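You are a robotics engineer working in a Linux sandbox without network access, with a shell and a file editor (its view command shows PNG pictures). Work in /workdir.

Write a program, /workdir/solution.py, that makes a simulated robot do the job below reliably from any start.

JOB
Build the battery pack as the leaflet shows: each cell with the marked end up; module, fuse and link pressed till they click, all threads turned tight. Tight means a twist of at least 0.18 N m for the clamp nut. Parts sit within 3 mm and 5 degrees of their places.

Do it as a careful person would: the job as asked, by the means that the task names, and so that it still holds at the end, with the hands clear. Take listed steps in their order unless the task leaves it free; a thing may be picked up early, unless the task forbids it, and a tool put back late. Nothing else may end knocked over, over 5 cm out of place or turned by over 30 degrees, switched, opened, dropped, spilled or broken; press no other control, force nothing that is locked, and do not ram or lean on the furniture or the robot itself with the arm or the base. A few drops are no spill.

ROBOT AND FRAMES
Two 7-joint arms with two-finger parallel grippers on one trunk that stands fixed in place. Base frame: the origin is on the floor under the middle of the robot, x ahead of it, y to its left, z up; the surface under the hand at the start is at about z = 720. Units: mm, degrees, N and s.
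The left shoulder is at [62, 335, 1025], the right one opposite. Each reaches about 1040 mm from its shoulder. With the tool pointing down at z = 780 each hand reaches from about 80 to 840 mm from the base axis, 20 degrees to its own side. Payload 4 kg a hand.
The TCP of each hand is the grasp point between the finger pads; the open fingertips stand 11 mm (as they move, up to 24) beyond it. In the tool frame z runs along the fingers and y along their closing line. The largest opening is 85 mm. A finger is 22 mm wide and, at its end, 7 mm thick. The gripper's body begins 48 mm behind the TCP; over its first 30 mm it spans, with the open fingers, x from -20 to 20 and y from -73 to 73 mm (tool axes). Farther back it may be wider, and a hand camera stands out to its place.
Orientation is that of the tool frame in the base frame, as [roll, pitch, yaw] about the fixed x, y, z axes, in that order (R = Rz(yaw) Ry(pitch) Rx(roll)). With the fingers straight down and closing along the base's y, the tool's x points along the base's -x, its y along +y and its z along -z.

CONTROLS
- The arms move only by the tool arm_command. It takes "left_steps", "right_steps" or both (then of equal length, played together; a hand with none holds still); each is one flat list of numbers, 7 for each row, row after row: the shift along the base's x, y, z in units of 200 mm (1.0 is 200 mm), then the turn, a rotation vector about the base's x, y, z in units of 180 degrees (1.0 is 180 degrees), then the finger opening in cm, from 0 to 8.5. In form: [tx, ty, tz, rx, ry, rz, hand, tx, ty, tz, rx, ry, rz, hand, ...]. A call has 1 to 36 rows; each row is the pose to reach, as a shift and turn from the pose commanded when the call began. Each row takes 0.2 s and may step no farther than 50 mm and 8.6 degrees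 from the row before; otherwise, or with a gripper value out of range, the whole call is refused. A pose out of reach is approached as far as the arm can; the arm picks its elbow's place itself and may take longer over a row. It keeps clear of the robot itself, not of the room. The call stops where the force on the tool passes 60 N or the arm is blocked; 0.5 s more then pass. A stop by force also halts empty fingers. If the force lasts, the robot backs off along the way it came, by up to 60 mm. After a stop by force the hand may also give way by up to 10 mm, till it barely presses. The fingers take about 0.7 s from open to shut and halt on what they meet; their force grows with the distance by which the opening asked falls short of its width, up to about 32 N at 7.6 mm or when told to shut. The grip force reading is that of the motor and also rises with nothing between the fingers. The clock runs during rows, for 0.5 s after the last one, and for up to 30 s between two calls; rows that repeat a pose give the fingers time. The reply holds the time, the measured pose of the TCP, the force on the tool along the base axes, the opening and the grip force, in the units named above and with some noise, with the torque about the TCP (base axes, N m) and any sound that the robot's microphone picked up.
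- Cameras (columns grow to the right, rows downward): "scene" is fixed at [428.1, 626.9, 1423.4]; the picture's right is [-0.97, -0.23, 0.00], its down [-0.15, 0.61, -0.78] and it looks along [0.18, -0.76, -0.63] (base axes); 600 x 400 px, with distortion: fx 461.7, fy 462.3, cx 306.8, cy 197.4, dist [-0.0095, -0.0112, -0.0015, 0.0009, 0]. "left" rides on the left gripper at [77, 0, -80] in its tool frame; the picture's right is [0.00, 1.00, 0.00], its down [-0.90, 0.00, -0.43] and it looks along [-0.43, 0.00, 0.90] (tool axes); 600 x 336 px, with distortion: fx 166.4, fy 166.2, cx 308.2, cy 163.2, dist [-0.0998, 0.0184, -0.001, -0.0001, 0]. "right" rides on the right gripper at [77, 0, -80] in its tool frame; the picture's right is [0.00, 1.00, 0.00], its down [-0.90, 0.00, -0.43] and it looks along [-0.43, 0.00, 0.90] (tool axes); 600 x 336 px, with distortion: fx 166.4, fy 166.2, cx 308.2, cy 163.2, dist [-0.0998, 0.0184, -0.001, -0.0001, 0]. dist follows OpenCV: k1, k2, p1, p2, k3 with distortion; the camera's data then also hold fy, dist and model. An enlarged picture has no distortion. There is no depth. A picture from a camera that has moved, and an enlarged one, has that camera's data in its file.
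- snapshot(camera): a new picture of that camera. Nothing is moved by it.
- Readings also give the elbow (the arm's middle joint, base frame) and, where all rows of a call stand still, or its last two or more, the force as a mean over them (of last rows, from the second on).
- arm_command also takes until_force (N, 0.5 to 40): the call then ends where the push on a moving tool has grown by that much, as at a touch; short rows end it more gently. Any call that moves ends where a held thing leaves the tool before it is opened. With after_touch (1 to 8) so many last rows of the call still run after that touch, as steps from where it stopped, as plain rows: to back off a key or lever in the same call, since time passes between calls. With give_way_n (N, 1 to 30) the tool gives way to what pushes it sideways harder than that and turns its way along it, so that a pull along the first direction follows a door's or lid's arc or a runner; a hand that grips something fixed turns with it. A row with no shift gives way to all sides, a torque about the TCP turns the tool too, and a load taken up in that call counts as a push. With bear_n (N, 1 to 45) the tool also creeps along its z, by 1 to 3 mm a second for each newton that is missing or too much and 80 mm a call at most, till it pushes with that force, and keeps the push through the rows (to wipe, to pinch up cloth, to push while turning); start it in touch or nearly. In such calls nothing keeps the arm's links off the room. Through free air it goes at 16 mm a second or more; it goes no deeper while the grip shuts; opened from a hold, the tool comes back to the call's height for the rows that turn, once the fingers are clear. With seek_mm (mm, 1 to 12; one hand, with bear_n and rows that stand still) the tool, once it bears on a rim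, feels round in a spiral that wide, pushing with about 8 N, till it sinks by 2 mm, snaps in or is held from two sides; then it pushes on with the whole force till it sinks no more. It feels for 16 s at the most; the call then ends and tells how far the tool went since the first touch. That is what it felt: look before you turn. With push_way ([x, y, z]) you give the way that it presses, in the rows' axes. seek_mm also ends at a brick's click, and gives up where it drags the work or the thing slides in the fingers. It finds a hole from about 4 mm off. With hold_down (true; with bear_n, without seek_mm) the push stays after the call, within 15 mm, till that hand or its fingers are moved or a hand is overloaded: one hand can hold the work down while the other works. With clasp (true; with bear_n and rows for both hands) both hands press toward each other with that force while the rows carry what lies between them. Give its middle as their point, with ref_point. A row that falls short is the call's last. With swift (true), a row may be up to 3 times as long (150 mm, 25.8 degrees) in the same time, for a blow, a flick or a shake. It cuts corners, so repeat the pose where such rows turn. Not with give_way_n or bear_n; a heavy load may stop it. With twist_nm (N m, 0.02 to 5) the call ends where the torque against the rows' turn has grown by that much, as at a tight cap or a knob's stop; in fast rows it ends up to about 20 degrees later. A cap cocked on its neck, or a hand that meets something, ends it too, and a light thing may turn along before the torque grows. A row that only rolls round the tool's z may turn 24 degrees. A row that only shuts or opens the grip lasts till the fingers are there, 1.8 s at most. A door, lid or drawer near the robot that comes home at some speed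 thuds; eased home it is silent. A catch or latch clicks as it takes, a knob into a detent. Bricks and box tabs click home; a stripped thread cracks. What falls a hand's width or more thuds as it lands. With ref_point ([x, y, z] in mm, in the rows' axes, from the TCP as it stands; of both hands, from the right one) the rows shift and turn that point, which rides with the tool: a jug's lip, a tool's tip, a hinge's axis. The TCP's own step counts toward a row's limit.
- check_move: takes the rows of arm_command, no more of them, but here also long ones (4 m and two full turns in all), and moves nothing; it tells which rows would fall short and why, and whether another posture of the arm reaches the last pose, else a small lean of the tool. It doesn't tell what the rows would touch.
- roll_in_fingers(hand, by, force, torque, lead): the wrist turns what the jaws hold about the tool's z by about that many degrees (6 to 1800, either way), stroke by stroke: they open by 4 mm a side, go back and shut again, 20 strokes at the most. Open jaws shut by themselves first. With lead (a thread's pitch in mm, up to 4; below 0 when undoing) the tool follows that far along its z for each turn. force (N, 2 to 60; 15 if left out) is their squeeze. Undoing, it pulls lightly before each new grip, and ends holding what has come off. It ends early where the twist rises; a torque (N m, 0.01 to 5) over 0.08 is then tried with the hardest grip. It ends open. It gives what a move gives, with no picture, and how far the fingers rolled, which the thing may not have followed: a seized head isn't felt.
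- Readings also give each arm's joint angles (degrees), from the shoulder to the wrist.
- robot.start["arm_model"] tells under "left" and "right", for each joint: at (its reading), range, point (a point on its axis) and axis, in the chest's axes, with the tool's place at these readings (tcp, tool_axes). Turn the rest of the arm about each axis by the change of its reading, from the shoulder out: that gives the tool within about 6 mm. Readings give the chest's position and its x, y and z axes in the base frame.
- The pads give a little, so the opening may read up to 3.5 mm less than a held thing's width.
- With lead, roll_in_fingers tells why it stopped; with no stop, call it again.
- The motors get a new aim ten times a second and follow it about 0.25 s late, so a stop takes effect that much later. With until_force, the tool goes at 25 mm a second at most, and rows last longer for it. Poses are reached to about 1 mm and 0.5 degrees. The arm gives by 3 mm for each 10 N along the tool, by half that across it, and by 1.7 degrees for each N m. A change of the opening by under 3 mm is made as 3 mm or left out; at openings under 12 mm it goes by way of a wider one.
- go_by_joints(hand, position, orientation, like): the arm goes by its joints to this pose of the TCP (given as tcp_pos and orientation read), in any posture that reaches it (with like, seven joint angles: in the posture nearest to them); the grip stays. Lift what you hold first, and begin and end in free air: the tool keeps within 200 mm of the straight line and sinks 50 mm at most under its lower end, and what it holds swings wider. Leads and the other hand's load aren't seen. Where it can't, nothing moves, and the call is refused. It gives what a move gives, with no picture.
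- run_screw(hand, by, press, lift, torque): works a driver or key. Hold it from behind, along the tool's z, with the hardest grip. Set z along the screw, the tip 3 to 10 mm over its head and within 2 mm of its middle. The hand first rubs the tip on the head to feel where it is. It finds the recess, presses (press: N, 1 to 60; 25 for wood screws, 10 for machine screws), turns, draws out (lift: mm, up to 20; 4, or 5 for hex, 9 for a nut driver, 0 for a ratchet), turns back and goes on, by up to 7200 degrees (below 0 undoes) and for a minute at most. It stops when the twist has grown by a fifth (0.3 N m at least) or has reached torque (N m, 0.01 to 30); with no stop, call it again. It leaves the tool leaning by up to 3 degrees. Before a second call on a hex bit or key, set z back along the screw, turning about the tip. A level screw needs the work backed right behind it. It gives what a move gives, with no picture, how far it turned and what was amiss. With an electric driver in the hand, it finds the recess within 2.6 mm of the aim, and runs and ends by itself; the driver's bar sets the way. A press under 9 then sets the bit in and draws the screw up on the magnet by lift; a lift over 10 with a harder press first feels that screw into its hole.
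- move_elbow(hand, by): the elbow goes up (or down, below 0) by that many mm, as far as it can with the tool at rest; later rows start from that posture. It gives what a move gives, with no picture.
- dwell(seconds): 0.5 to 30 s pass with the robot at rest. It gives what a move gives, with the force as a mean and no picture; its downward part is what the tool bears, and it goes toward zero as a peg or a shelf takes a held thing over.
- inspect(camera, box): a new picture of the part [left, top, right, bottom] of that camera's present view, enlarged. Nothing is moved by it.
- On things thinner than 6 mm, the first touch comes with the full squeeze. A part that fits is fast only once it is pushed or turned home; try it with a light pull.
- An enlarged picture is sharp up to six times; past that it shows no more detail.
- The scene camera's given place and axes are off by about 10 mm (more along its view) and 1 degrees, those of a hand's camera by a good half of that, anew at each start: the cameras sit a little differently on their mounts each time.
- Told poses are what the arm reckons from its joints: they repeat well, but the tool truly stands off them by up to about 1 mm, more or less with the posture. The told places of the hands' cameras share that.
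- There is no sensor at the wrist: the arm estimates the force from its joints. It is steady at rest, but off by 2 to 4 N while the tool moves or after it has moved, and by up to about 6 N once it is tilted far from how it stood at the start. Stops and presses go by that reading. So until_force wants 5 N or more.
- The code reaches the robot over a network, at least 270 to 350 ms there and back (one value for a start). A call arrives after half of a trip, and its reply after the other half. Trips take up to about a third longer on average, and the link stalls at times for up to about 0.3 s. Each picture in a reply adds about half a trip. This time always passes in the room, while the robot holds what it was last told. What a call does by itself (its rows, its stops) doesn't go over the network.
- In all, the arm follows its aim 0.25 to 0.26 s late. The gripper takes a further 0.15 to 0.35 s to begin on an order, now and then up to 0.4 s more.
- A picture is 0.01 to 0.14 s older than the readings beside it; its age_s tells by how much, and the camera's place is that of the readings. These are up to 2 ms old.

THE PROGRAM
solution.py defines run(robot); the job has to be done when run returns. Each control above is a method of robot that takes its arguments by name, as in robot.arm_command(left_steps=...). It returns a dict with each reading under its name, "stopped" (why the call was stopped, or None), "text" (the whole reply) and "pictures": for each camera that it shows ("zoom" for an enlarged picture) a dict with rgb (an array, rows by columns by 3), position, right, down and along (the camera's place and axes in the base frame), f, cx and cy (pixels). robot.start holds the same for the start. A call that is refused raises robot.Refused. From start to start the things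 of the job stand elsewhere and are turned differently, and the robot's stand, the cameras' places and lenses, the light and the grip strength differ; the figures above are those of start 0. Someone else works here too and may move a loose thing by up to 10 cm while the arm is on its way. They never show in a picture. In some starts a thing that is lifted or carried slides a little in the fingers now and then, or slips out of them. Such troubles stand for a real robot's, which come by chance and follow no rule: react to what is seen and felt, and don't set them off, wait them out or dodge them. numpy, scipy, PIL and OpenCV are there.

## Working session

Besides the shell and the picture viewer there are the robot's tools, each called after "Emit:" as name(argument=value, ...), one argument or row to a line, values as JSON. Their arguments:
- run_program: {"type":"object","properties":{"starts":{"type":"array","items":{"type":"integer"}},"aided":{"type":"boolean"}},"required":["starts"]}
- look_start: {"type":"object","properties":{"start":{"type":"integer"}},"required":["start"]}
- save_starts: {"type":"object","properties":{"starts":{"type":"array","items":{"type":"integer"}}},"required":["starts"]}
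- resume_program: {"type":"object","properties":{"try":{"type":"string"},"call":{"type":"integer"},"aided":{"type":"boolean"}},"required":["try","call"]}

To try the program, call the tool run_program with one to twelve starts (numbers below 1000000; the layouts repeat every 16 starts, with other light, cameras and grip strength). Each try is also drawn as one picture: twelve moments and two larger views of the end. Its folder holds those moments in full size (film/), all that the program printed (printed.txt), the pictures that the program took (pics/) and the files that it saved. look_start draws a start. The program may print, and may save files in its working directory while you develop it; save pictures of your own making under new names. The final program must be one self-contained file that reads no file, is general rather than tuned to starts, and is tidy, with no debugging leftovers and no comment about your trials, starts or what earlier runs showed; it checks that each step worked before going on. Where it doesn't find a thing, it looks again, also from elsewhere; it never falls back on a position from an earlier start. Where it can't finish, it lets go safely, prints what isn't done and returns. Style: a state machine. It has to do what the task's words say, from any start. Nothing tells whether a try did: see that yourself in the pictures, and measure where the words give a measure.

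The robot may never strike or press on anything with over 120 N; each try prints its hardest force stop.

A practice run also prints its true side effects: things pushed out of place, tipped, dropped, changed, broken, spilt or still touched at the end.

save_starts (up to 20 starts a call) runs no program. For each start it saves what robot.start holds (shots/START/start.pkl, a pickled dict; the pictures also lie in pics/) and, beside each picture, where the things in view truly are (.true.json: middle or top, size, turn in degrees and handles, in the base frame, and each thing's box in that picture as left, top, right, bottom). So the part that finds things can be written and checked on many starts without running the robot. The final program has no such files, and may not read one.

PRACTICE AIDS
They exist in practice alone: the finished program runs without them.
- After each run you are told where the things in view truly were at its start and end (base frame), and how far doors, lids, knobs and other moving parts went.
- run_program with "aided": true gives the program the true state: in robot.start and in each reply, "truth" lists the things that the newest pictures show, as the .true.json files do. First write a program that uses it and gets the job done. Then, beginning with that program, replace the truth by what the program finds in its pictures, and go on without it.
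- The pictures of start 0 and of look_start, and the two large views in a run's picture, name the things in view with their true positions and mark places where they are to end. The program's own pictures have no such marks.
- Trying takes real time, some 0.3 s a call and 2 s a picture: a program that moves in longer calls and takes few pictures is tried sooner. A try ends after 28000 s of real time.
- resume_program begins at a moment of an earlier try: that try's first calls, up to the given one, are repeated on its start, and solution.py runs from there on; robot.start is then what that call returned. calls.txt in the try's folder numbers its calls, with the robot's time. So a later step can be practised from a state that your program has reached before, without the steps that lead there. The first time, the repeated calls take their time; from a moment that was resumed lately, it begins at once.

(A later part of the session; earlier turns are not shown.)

```bash
cd /workdir; ls; wc -l src/*.py
```

```text
bak
pics
runs
shots
solution.py
src
start0
tools
v
  151 src/a_base.py
  179 src/b_parts.py
  106 src/c_view.py
  335 src/c_vision.py
  109 src/c_zbench.py
  229 src/d_hand.py
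  218 src/e_plan.py
  151 src/f_world.py
  495 src/g_build.py
 1973 total
026_start3: whole job done (in pieces). recover/move_back/ghosts/shunned written. Link snap 20-32N. Next: broad aided runs (starts 320+layout), look at slips.
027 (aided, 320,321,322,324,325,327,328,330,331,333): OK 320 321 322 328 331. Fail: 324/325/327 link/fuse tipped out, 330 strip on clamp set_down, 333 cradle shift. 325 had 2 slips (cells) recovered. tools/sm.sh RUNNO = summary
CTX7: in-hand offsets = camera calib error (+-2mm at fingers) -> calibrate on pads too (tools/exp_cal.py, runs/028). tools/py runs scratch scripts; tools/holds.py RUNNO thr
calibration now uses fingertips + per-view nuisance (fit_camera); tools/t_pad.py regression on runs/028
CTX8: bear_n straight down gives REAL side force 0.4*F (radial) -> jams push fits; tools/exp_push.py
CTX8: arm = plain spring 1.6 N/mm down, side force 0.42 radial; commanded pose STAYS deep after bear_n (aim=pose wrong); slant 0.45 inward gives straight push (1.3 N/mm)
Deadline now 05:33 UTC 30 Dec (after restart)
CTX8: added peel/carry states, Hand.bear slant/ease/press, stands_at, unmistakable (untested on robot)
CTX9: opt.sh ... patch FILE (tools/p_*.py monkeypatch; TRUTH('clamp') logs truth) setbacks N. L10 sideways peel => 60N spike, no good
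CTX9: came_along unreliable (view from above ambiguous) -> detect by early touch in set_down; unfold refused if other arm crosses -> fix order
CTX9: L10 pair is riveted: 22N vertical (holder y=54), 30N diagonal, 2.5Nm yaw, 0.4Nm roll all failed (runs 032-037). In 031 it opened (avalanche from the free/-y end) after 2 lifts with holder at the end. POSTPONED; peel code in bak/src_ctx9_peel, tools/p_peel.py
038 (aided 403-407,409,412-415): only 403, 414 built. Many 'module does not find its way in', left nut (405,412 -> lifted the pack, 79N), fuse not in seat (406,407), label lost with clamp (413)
```

```bash
cd /workdir; cat src/g_build.py
```

```text
# ---------------------------------------------------------------- the state machine

CRUISE = TABLE + 118          # gripper and load cross the bench above this height
MOST_SETBACKS, MOST_CHOICES = 14, 60    # without a seat being done
PITCH = 1.0

# Yaw, lean, aim in front of the label, and height of the poses from which a camera is calibrated.
LABEL_STATIONS = [(0, 10, 0, 880), (45, 25, 0, 890), (70, -10, 30, 880), (110, -35, 30, 880), (165, -25, 50, 880)]
# Position, yaw and lean of the left hand's poses for looking over the bench; the right hand mirrors them.
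FRONT_STATIONS = [((600, 400, 910), 0, 0), ((600, 130, 910), 0, 0), ((650, 40, 890), 0, 10)]
BACK_STATIONS = [((620, 200, 910), 130, -15), ((640, 420, 910), 170, -15)]
OUTER_STATIONS = [((620, 570, 910), 120, -10), ((610, 560, 900), 20, 5)]


class Builder:
    """Each state is a method that returns the next state; a Setback leads to the state recover."""

    def __init__(self, robot):
        self.robot = robot
        self.hands = [Hand(robot, "left"), Hand(robot, "right")]
        self.world = World(self.hands)
        self.move = self.hand = self.held = None      # the move under way, its hand, and the part's pose in that
        self.subject = None                           # the part to be examined next
        self.examined = set()
        self.setbacks = self.choices = self.done = self.surveys = self.retries = 0

    def run(self):
        state = self.unfold
        while state:
            try:
                state = state()
            except (Setback, self.robot.Refused, ValueError, IndexError) as trouble:
                print(f"Setback in {state.__name__}: {trouble}")
                self.setbacks += 1
                state = self.recover if self.setbacks <= MOST_SETBACKS else None if state == self.finish else self.finish
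        undone = [seat.name for seat in self.world.seats if not seat.done]
        print("Not done: " + ", ".join(undone) if undone else "The battery pack is built.")

    # -- looking

    def look_from(self, hand, stations):
        """Wide views from the stations, which lie a little elsewhere on each round."""
        views, wander = [], 25 * np.sin(self.surveys * np.array([2.0, 2.7, 0.0]))
        for (x, y, z), yaw, lean in stations:
            hand.travel(pointing(wander + (x, y * hand.side, z), yaw * hand.side, lean), CRUISE)
            views.append(hand.look())
        return views

    def spot_cradle(self, hand, views):
        """Searches the views for the cradle, and goes to the likeliest places till it can read the label."""
        area = grid(spaced(480, 820, 4), spaced(-340, 340, 4))
        turns = [frame(yaw=yaw) for yaw in spaced(-45, 45, 5)]
        found = [entry for view in views for entry in search(CRADLE, [view], area, [(LABEL_HEIGHT, turns)], 2)]
        found += [(0.6, self.world.cradle.pose)] if self.world.cradle else []
        for _, pose in sorted(found, key=lambda entry: -entry[0])[:4]:
            hand.travel(hand.viewpoint(pose[:3, 3], 0, 10, 880), CRUISE)
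            view = hand.look(apply(pose, LABEL_CORNERS * [2, 1.55, 1]))
            for sighting in (sight_label(view, pose @ frame(y=aside)) for aside in (0, -48, 48)):
                if unmistakable(sighting):
                    return Part(CRADLE, sighting[0])
        raise Setback("the cradle was not seen")

    def calibrate(self, hand, label_views, tip_views):
        """Finds where the hand's camera truly sits, and how much higher the arm stands than it reckons."""
        camera, pose = hand.camera, self.world.cradle.pose
        for tips in [[]] + [tip_views] * 3:
            found = [(view, sight_label(view, pose)) for view in label_views]
            found = [(view, sighting[1]) for view, sighting in found if sighting]
            if len(found) < 3:
                raise Setback("the cradle's label could not be read")
            pose = fit_camera(camera, found, pose, tips)
            for view in label_views:
                view.refresh()
        rise = LABEL_HEIGHT - pose[2, 3]
        camera.rise += rise
        hand.aim, self.world.cradle.pose = shifted(hand.aim, UP * rise), shifted(pose, UP * rise)
        hand.calibrated = True

    def sight_cradle(self, hand, tool, load=NO_LOAD):
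        """Measures the cradle's pose anew, from near this tool pose where the fingers leave the label in view."""
        near = self.world.cradle.pose.copy()
        near[2, 3] = LABEL_HEIGHT
        boxes = np.vstack([gripper_boxes(max(hand.opening, hand.width))[:11], bounds(load)])
        steps = grid(spaced(-160, 40, 40), spaced(-120, 120, 40), [0], [0], [0], spaced(-80, 80, 40))
        poses = np.array([hand.within_reach(stepped(tool, step)) for step in steps])
        marks = np.array([readable_marks(hand.camera, inv(near) @ pose, boxes) for pose in poses])
        costs = excess(-marks, -7, 1.5) + hand.strain(poses) + norm(steps / ([120] * 5 + [25]), axis=1)
        for _ in range(2):
            vantage = poses[np.argmin(costs + hand.misgivings(poses))]
            hand.travel(vantage, CRUISE, load)
            view = hand.look(apply(near, LABEL_CORNERS))
            sighting = sight_label(view, near)
            if unmistakable(sighting) or sighting and norm(step_between(near, sighting[0])[[0, 1, 5]]) < 8:
                self.world.cradle.pose = fit_label(view, sighting[1], near)
                return
            costs += 5 * (norm(poses[:, :3, 3] - vantage[:3, 3], axis=1) < 50)
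        raise Setback("the cradle is not where it was")

    def close_views(self, part):
        """Looks closely at a part from two sides."""
        hand = self.hands[bool(part.pose[1, 3] < 0)]
        self.call_up(hand, 85)
        around = part.pose[:3, 3] + grid(*[[-1, 1]] * 3) * ((130, 130, 10) if part.kind.long else (42, 42, 10))
        height, views = max(CRUISE + 30, part.pose[2, 3] + 80), []
        for yaw, lean in ((0, 15), (150, -25)):
            hand.travel(hand.viewpoint(part.pose[:3, 3], yaw * hand.side, lean, height), CRUISE)
            views.append(hand.look(around))
        return views

    def confirm(self, part, views, guess, play, reach=2.0):
        """The pose of a loose part as these close views show it."""
        pose, score, share = fit_part(part.kind, views, guess, play, reach)
        if score + share < 0.55:
            self.world.ghosts.append(part)
            raise Setback(f"the {part.kind.name} is not where it was")
        return pose

    def check_hold(self):
        """Sees where the part sits in the fingers; it can slide and turn in the plane of the pads."""
        hand, kind = self.hand, self.move.part.kind
        if not self.holding:
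            raise Setback(f"the {kind.name} has slipped out of the fingers")
        view = hand.look(apply(hand.pose @ self.held, kind.corners * ([2, 1.1, 2] if kind.long else 1.5)))
        guess, axes = view.tool @ self.held, view.tool[:3, :3]
        pose, share = fit_outline(kind, [view], guess, [0.5, 0.1, 0.5, 0.05, 0.15, 0.05], axes)
        if share < 0.6:
            slid, more = fit_outline(kind, [view], guess, [3, 0.1, 4, 0.05, 6, 0.05], axes, reach=4)
            pose = slid if more > share + 0.2 else pose
        self.held = inv(view.tool) @ pose

    # -- handling

    def other(self, hand):
        return self.hands[hand is self.hands[0]]

    def park(self, hand):
        goal = pointing((400, 520 * hand.side, 1020), 30 * hand.side)
        if norm(hand.aim[:3, 3] - goal[:3, 3]) > 10:
            hand.travel(goal, CRUISE)

    def call_up(self, hand, opening):
        """Parks the other hand and sets this one's opening for its next move."""
        self.park(self.other(hand))
        hand.opening = opening

    @property
    def holding(self):
        return self.held is not None and self.hand.width > 6

    @property
    def load(self):
        """The held part's corners in the tool frame."""
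        return apply(self.held, self.move.part.kind.corners)

    def above(self, tool):
        """The pose over this one at which gripper and load clear all that is on the bench."""
        points = np.vstack([box_corners(gripper_boxes(self.hand.width)), self.load])
        return shifted(tool, UP * max(CRUISE - 6 - apply(tool, points)[:, 2].min(), 0))

    def reach_for(self, hand, tool, what, slack=1.5):
        """Lowers the open fingers round something, ready to stop at a touch."""
        if hand.feel(tool) and hand.pose[2, 3] > tool[2, 3] + slack:
            hand.shunned.append(tool)
            raise Setback(f"the fingers met something beside the {what}")

    def grasp(self, hand, grip, pose):
        """Shuts the fingers on the part that stands at this pose; they open again if it is not there."""
        off = step_between(np.eye(4), inv(pose @ grip.tool) @ hand.pose) * [1, 0, 1, 0, 1, 0]
        opening = hand.opening
        hand.set_opening(0)
        width = hand.width
        if not -4.5 < width - grip.width < 3:
            hand.set_opening(opening)
            hand.shunned.append(hand.aim)
            raise Setback(f"the fingers shut to {width:.0f} mm, not to {grip.width:.0f} mm")
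        self.hand, self.held = hand, inv(grip.tool @ stepped(np.eye(4), off))

    def let_go(self, stroke):
        hand, self.held = self.hand, None
        hand.set_opening(self.move.place.grip.width + stroke)
        hand.lift(HOVER)

    def set_fingertips(self, hold, margin=0.0):
        """Sets a hand's shut fingertips on a spot, which may be higher than supposed by the margin."""
        hand = hold.hand
        hand.opening = 0
        hand.travel(shifted(hold.tool, UP * HOVER), CRUISE)
        hand.move(shifted(hold.tool, UP * (margin + 15)), 15)
        hand.feel(shifted(hold.tool, -UP * 4), shift=2.5)
        if not -4 < hand.pose[2, 3] - hold.tool[2, 3] < margin + 4:
            hand.shunned.append(hold.tool)
            raise Setback("the fingertips did not come down where they should")

    def roll(self, hand, seat, degrees, torque):
        """Turns a nut down till the torque is reached. Returns how far the fingers rolled, and whether it was."""
        rolled = 0.0
        while degrees - rolled > 90:
            hand.use("roll_in_fingers", by=degrees - rolled, force=20, torque=torque, lead=PITCH)
            stroke = abs(hand.reply["fingers rolled"])
            rolled += stroke
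            seat.pose = shifted(seat.pose, -UP * PITCH * stroke / 360)
            if hand.reply["stopped"] or stroke < 5:
                return rolled, "torque asked for" in hand.reply["text"]
        return rolled, False

    # -- states

    def unfold(self):
        for hand in sorted(self.hands, key=lambda hand: hand.side * hand.aim[1, 3]):
            hand.go_home()
        return self.survey

    def survey(self):
        """Looks over the bench with both hands, and calibrates their cameras on the first round."""
        world, views, thorough = self.world, [], self.surveys > 0
        for hand in self.hands:
            self.call_up(hand, 85)
            views += self.look_from(hand, FRONT_STATIONS)
            if not hand.calibrated:
                balance_colours(hand.camera, views[-3:])
            if hand is self.hands[0]:
                world.cradle = self.spot_cradle(hand, views[-2:])
            labels, tips = [], []
            for yaw, lean, ahead, height in LABEL_STATIONS[::2 if hand.calibrated else 1]:
                target = apply(world.cradle.pose, (-ahead, 0, 0))
                hand.travel(hand.viewpoint(target, yaw * hand.side, lean, height), CRUISE)
                views.append(hand.look())
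                if not hand.calibrated:
                    labels.append(hand.look(apply(world.cradle.pose, LABEL_CORNERS * [2, 1.1, 1])))
                    tips.append(hand.look(apply(hand.pose, ROUND_FINGERTIPS)))
            if labels:
                self.calibrate(hand, labels, tips)
            views += self.look_from(hand, BACK_STATIONS + OUTER_STATIONS * thorough)
        for view in views:
            view.refresh()
        world.take_stock(views, thorough)
        self.examined.clear()
        self.surveys += 1
        return self.choose

    def choose(self):
        world = self.world
        done = sum(seat.filled + seat.done for seat in world.seats)
        if done > self.done:
            self.done, self.setbacks, self.choices = done, 0, 0
        self.choices += 1
        seat = next((seat for seat in world.seats if not seat.done), None)
        if not seat or self.choices > MOST_CHOICES:
            return self.finish
        if seat.kind is NUT:
            seat = next((nut for nut in world.seats if nut.kind is NUT and not nut.filled), seat)
        if seat.filled:
            return self.tighten if seat.kind is NUT else self.press_home
        unseen = [part for part in world.loose if part not in self.examined and part.kind is not CELL]
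        self.subject = next((part for part in unseen if part.kind is seat.kind), None)
        if not self.subject and seat.kind is NUT and world.posts_too_far():
            self.subject = next(iter(unseen), None)
        if not self.subject:
            self.move, self.retries = seat.kind is NUT and world.cradle_move() or world.next_move(seat), 0
            self.subject = next((part for part in unseen if part is self.move.part), None)
        if self.subject:
            return self.examine
        return self.draw_cradle if self.move.part is world.cradle else self.fetch

    def examine(self):
        part = self.subject
        views = self.close_views(part)
        for view in views:
            self.world.bench.carve(view)
        part.pose = settled(part.kind, self.confirm(part, views, part.pose, resting_play(part.kind, part.pose), 4))
        self.examined.add(part)
        return self.choose

    def fetch(self):
        """Hovers over the part, measures its place once more, and picks it up."""
        pick, part = self.move.pick, self.move.part
        hand = pick.hand
        self.call_up(hand, pick.grip.width + PICK_STROKE)
        hand.travel(shifted(pick.tool, UP * HOVER), CRUISE)
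        view = hand.look(np.vstack([part.points + shift for shift in grid([-14, 14], [-14, 14], [0])]))
        part.pose = self.confirm(part, [view], pick.pose, level_play(part.kind, pick.pose, 4, 6))
        step = step_between(pick.pose, part.pose)
        if norm(step[:3]) > 5 or norm(step[3:]) > 10:
            return self.choose
        tool = part.pose @ pick.grip.tool
        hand.move(shifted(tool, UP * 45))
        self.reach_for(hand, tool, part.kind.name)
        self.grasp(hand, pick.grip, part.pose)
        hand.move(shifted(hand.aim, UP * HOVER), 10)
        return self.hand_over if self.move.meeting else self.insert if self.move.seat else self.set_down

    def hand_over(self):
        giving, taking = self.move.meeting
        giver, taker = giving.hand, taking.hand
        giver.travel(giving.pose @ inv(self.held), CRUISE, self.load)
        self.check_hold()
        cell = giver.pose @ self.held @ inv(giving.pose) @ taking.pose
        away = cell[:3, 2] * np.sign(taking.grip.tool[2, 3])
        taker.opening = taking.grip.width + 20
        taker.travel(shifted(cell @ taking.grip.tool, away * 110), CRUISE)
        try:
            taker.move(shifted(cell @ taking.grip.tool, away * 45))
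            view = taker.look(apply(cell, CELL.corners * [3, 3, 1.3]))
            cell, share = fit_outline(CELL, [view], cell, [1, 1, 1, 0.3, 0.3, 0.05], cell[:3, :3])
            if share < 0.15:
                raise Setback("the cell is not in the giving hand")
            taker.move(shifted(cell @ taking.grip.tool, away * 35))
            if taker.feel(cell @ taking.grip.tool):
                raise Setback("the taking hand met something")
            self.grasp(taker, taking.grip, cell)
            giver.set_opening(giving.grip.width + 20)
        finally:
            idle = self.other(self.hand)
            idle.move(shifted(idle.aim, away * (110 if idle is taker else -110)), 20)
            self.park(idle)
        return self.insert

    def set_down(self):
        hand, move = self.hand, self.move
        hand.travel(self.above(move.place.tool), CRUISE, self.load)
        self.check_hold()
        tool = move.place.pose @ inv(self.held)
        hand.move(shifted(tool, UP * 40), 20)
        hand.feel(shifted(tool, -UP * 1.5), force=6)
        if hand.pose[2, 3] > tool[2, 3] + 5 and self.retries < 5:
            hand.shunned.append(move.place.tool)
            raise Setback(f"the {move.part.kind.name} came down on something")
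        move.part.pose = move.place.pose
        self.let_go(PICK_STROKE)
        return self.recover if move.retreat else self.choose

    def draw_cradle(self):
        """Takes the cradle by its fuse socket and draws it over the mat."""
        move, cradle = self.move, self.world.cradle
        hand, grip = move.pick.hand, move.pick.grip
        self.call_up(hand, grip.width + PICK_STROKE)
        self.sight_cradle(hand, shifted(move.pick.tool, UP * 130))
        tool = cradle.pose @ grip.tool
        hand.travel(shifted(tool, UP * 90), CRUISE)
        hand.move(shifted(tool, UP * 45), 20)
        self.reach_for(hand, tool, "socket", 2)
        self.grasp(hand, grip, cradle.pose)
        stuck = hand.feel(shifted(hand.aim, (move.place.pose - cradle.pose)[:3, 3] * [1, 1, 0]), force=20)
        cradle.pose = hand.pose @ self.held
        self.let_go(PICK_STROKE)
        self.sight_cradle(hand, shifted(hand.aim, UP * 70))
        if stuck:
            raise Setback("the cradle ran into something")
        return self.choose

    def insert(self):
        """Measures cradle and held part from just beside the seat, and lowers the part into it."""
        hand, cradle, seat = self.hand, self.world.cradle, self.move.seat
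        self.sight_cradle(hand, self.above(cradle.pose @ self.move.within @ inv(self.held)), self.load)
        self.check_hold()
        tool, grip = cradle.pose @ self.move.within @ inv(self.held), self.move.place.grip
        if norm(step_between(self.held, inv(grip.tool))) > 4 and not self.world.has_room(self.move.part, tool, grip.width):
            self.retries += 2
            raise Setback(f"the {seat.name} has slid too far in the fingers")

        def height():
            return hand.pose[2, 3] - tool[2, 3]

        hand.travel(hand.within_reach(self.above(tool), LONGEST_REACH), CRUISE - 8, self.load)
        hand.move(shifted(tool, UP * max(seat.entry + 12, min(height(), 55))), 20)
        hand.clicked = False
        if not hand.feel(shifted(tool, UP * (seat.entry + 2.5))):
            hand.feel(shifted(tool, -UP * 2), force=8, shift=1.5)
        if height() > seat.entry + 4 or not self.holding:
            raise Setback(f"the {seat.name} met something over its seat")
        hand.bear(9, 2 if height() > 2 else 0.6, slant=0)
        if height() > max(seat.entry - 3, (seat.entry + seat.catch) / 2):
            found = hand.bear(9, 0.4, slant=0, seek_mm=2.5 if seat.catch else 4)
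            if not found and not hand.clicked:
                raise Setback(f"the {seat.name} does not find its way in")
            cradle.pose = shifted(cradle.pose, 0.8 * (hand.pose - tool)[:3, 3] * [1, 1, 0])
        hand.ease()
        if seat.catch + 2.5 < height() < seat.entry - 3:
            hand.feel(shifted(hand.aim, -UP * (height() + 1)), force=9, shift=1.5)
        if not hand.clicked and not -6 < height() < seat.catch + min(2.5, seat.entry - seat.catch - 1.2):
            hand.shunned.append(tool)
            raise Setback(f"the {seat.name} stopped {height():.1f} mm over its seat")
        return self.screw_on if seat.kind is NUT else self.press if seat.catch else self.release

    def screw_on(self):
        """Runs a nut down to just above the strip; run further, it would lever up the other end."""
        self.held = None
        self.roll(self.hand, self.move.seat, 4.3 * 360, torque=0.06)
        return self.release

    def tighten(self):
        """One hand holds the cradle down while the other turns its nut tight."""
        world = self.world
        hand = next(hand for hand in self.hands if not world.nut_of(hand).fast)
        holder, seat = self.other(hand), world.nut_of(hand)
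        self.call_up(hand, GRIPS[NUT][0].width + PICK_STROKE)
        turning = Planner(self.hands, NUT, world.bench.wood).places(world.pose_of(seat), hand.side)
        if not turning:
            raise Setback(f"the {seat.name} is out of reach")
        within = inv(world.cradle.pose) @ turning[0].tool
        self.sight_cradle(hand, hand.within_reach(shifted(turning[0].tool, UP * 50)))
        tool = world.cradle.pose @ within
        hand.travel(hand.within_reach(shifted(tool, UP * 30), LONGEST_REACH), CRUISE - 8)
        self.set_fingertips(world.fingertip_hold([holder], apply(world.cradle.pose, (-22, 106 * holder.side, 0))))
        holder.bear(20, 1.5, hold_down=True)
        self.reach_for(hand, tool, seat.name, 2)
        rolled, seat.fast = self.roll(hand, seat, 5 * 360, torque=0.3)
        hand.lift(30)
        holder.ease()
        holder.lift(HOVER)
        if not seat.fast:
            raise Setback(f"the {seat.name} does not get tight")
        if rolled > 150:
            world.nut_of(holder).fast = False
        return self.choose

    def press(self):
        """Presses the held part into its socket; a leaning hand, which turns under load, only sets it firmly."""
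        hand, seat = self.hand, self.move.seat
        hand.press((18,) if abs(self.move.place.grip.lean) > 30 else (18, 28))
        if not hand.clicked:
            self.check_hold()
            if angle((hand.pose @ self.held)[:3, 2], UP) > 7:
                raise Setback(f"the {seat.name} has turned in the fingers")
        return self.release

    def release(self):
        hand, seat, part = self.hand, self.move.seat, self.move.part
        part.pose = hand.pose @ (inv(self.move.place.grip.tool) if self.held is None else self.held)
        self.let_go(RELEASE_STROKE if seat.kind is not NUT else PICK_STROKE)
        seat.filled, seat.fast = True, seat.catch > 0 and hand.clicked
        self.world.loose.remove(part)
        if seat.kind is not CELL and not seat.fast:
            view = hand.look(apply(part.pose, part.kind.corners * ([2, 1.1, 2] if part.kind.long else [2, 2, 1.2])))
            seat.filled = stands_at(part.kind, [view], part.pose) or stands_at(part.kind, self.close_views(part), part.pose)
        if not seat.filled:
            raise Setback(f"the {seat.name} is not in its seat")
        return self.choose

    def press_home(self):
        """Presses on the top of a part with shut fingers till it clicks, or has twice been felt to be home."""
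        world = self.world
        seat = next(seat for seat in world.seats if not seat.done)
        top = seat.kind.corners[seat.kind.corners[:, 2] > seat.kind.corners[:, 2].max() - 0.05].mean(axis=0)
        hold = world.fingertip_hold(self.hands, apply(world.pose_of(seat), top))
        hand = hold.hand
        self.call_up(hand, 0)
        self.sight_cradle(hand, shifted(hold.tool, UP * 110))
        hold = world.fingertip_hold([hand], apply(world.pose_of(seat), top))
        hand.clicked = False
        self.set_fingertips(hold, seat.entry)
        hand.press((20, 32, 45))
        seat.felt_home += hand.pose[2, 3] < hold.tool[2, 3] + 1.5
        hand.lift(HOVER)
        seat.fast = hand.clicked or seat.felt_home > 1
        if not seat.fast:
            hand.shunned.append(hold.tool)
            raise Setback(f"the {seat.name} does not click home")
        return self.choose

    def recover(self):
        """Lifts the hands clear. A part still held is tried once more or put down; then the robot looks round."""
        if not self.holding:
            self.held = None
        for hand in self.hands:
            hand.ease()
            if hand.aim[2, 3] < CRUISE + 30:
                hand.lift(CRUISE + 40 - hand.aim[2, 3])
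        if self.holding:
            self.retries += 1
            receiver = self.hand is self.move.place.hand
            if self.retries < 3 and self.move.seat:
                return self.insert if receiver else self.hand_over
            move = self.world.move_back(self.move.part, self.move.place if receiver else self.move.pick)
            self.move = move or Move(self.move.part, self.move.pick, self.move.pick, 0)
            self.move.retreat = True
            return self.set_down
        for hand in self.hands:
            hand.back_off()
        return self.unfold

    def finish(self):
        """Clears the hands; a part still held is first lowered till it stands on something."""
        if self.holding:
            self.hand.feel(shifted(self.hand.aim, UP * (TABLE - self.hand.aim[2, 3])), force=6)
            self.let_go(PICK_STROKE)
        for hand in self.hands:
            self.park(hand)
        return None


def run(robot):
    Builder(robot).run()
```

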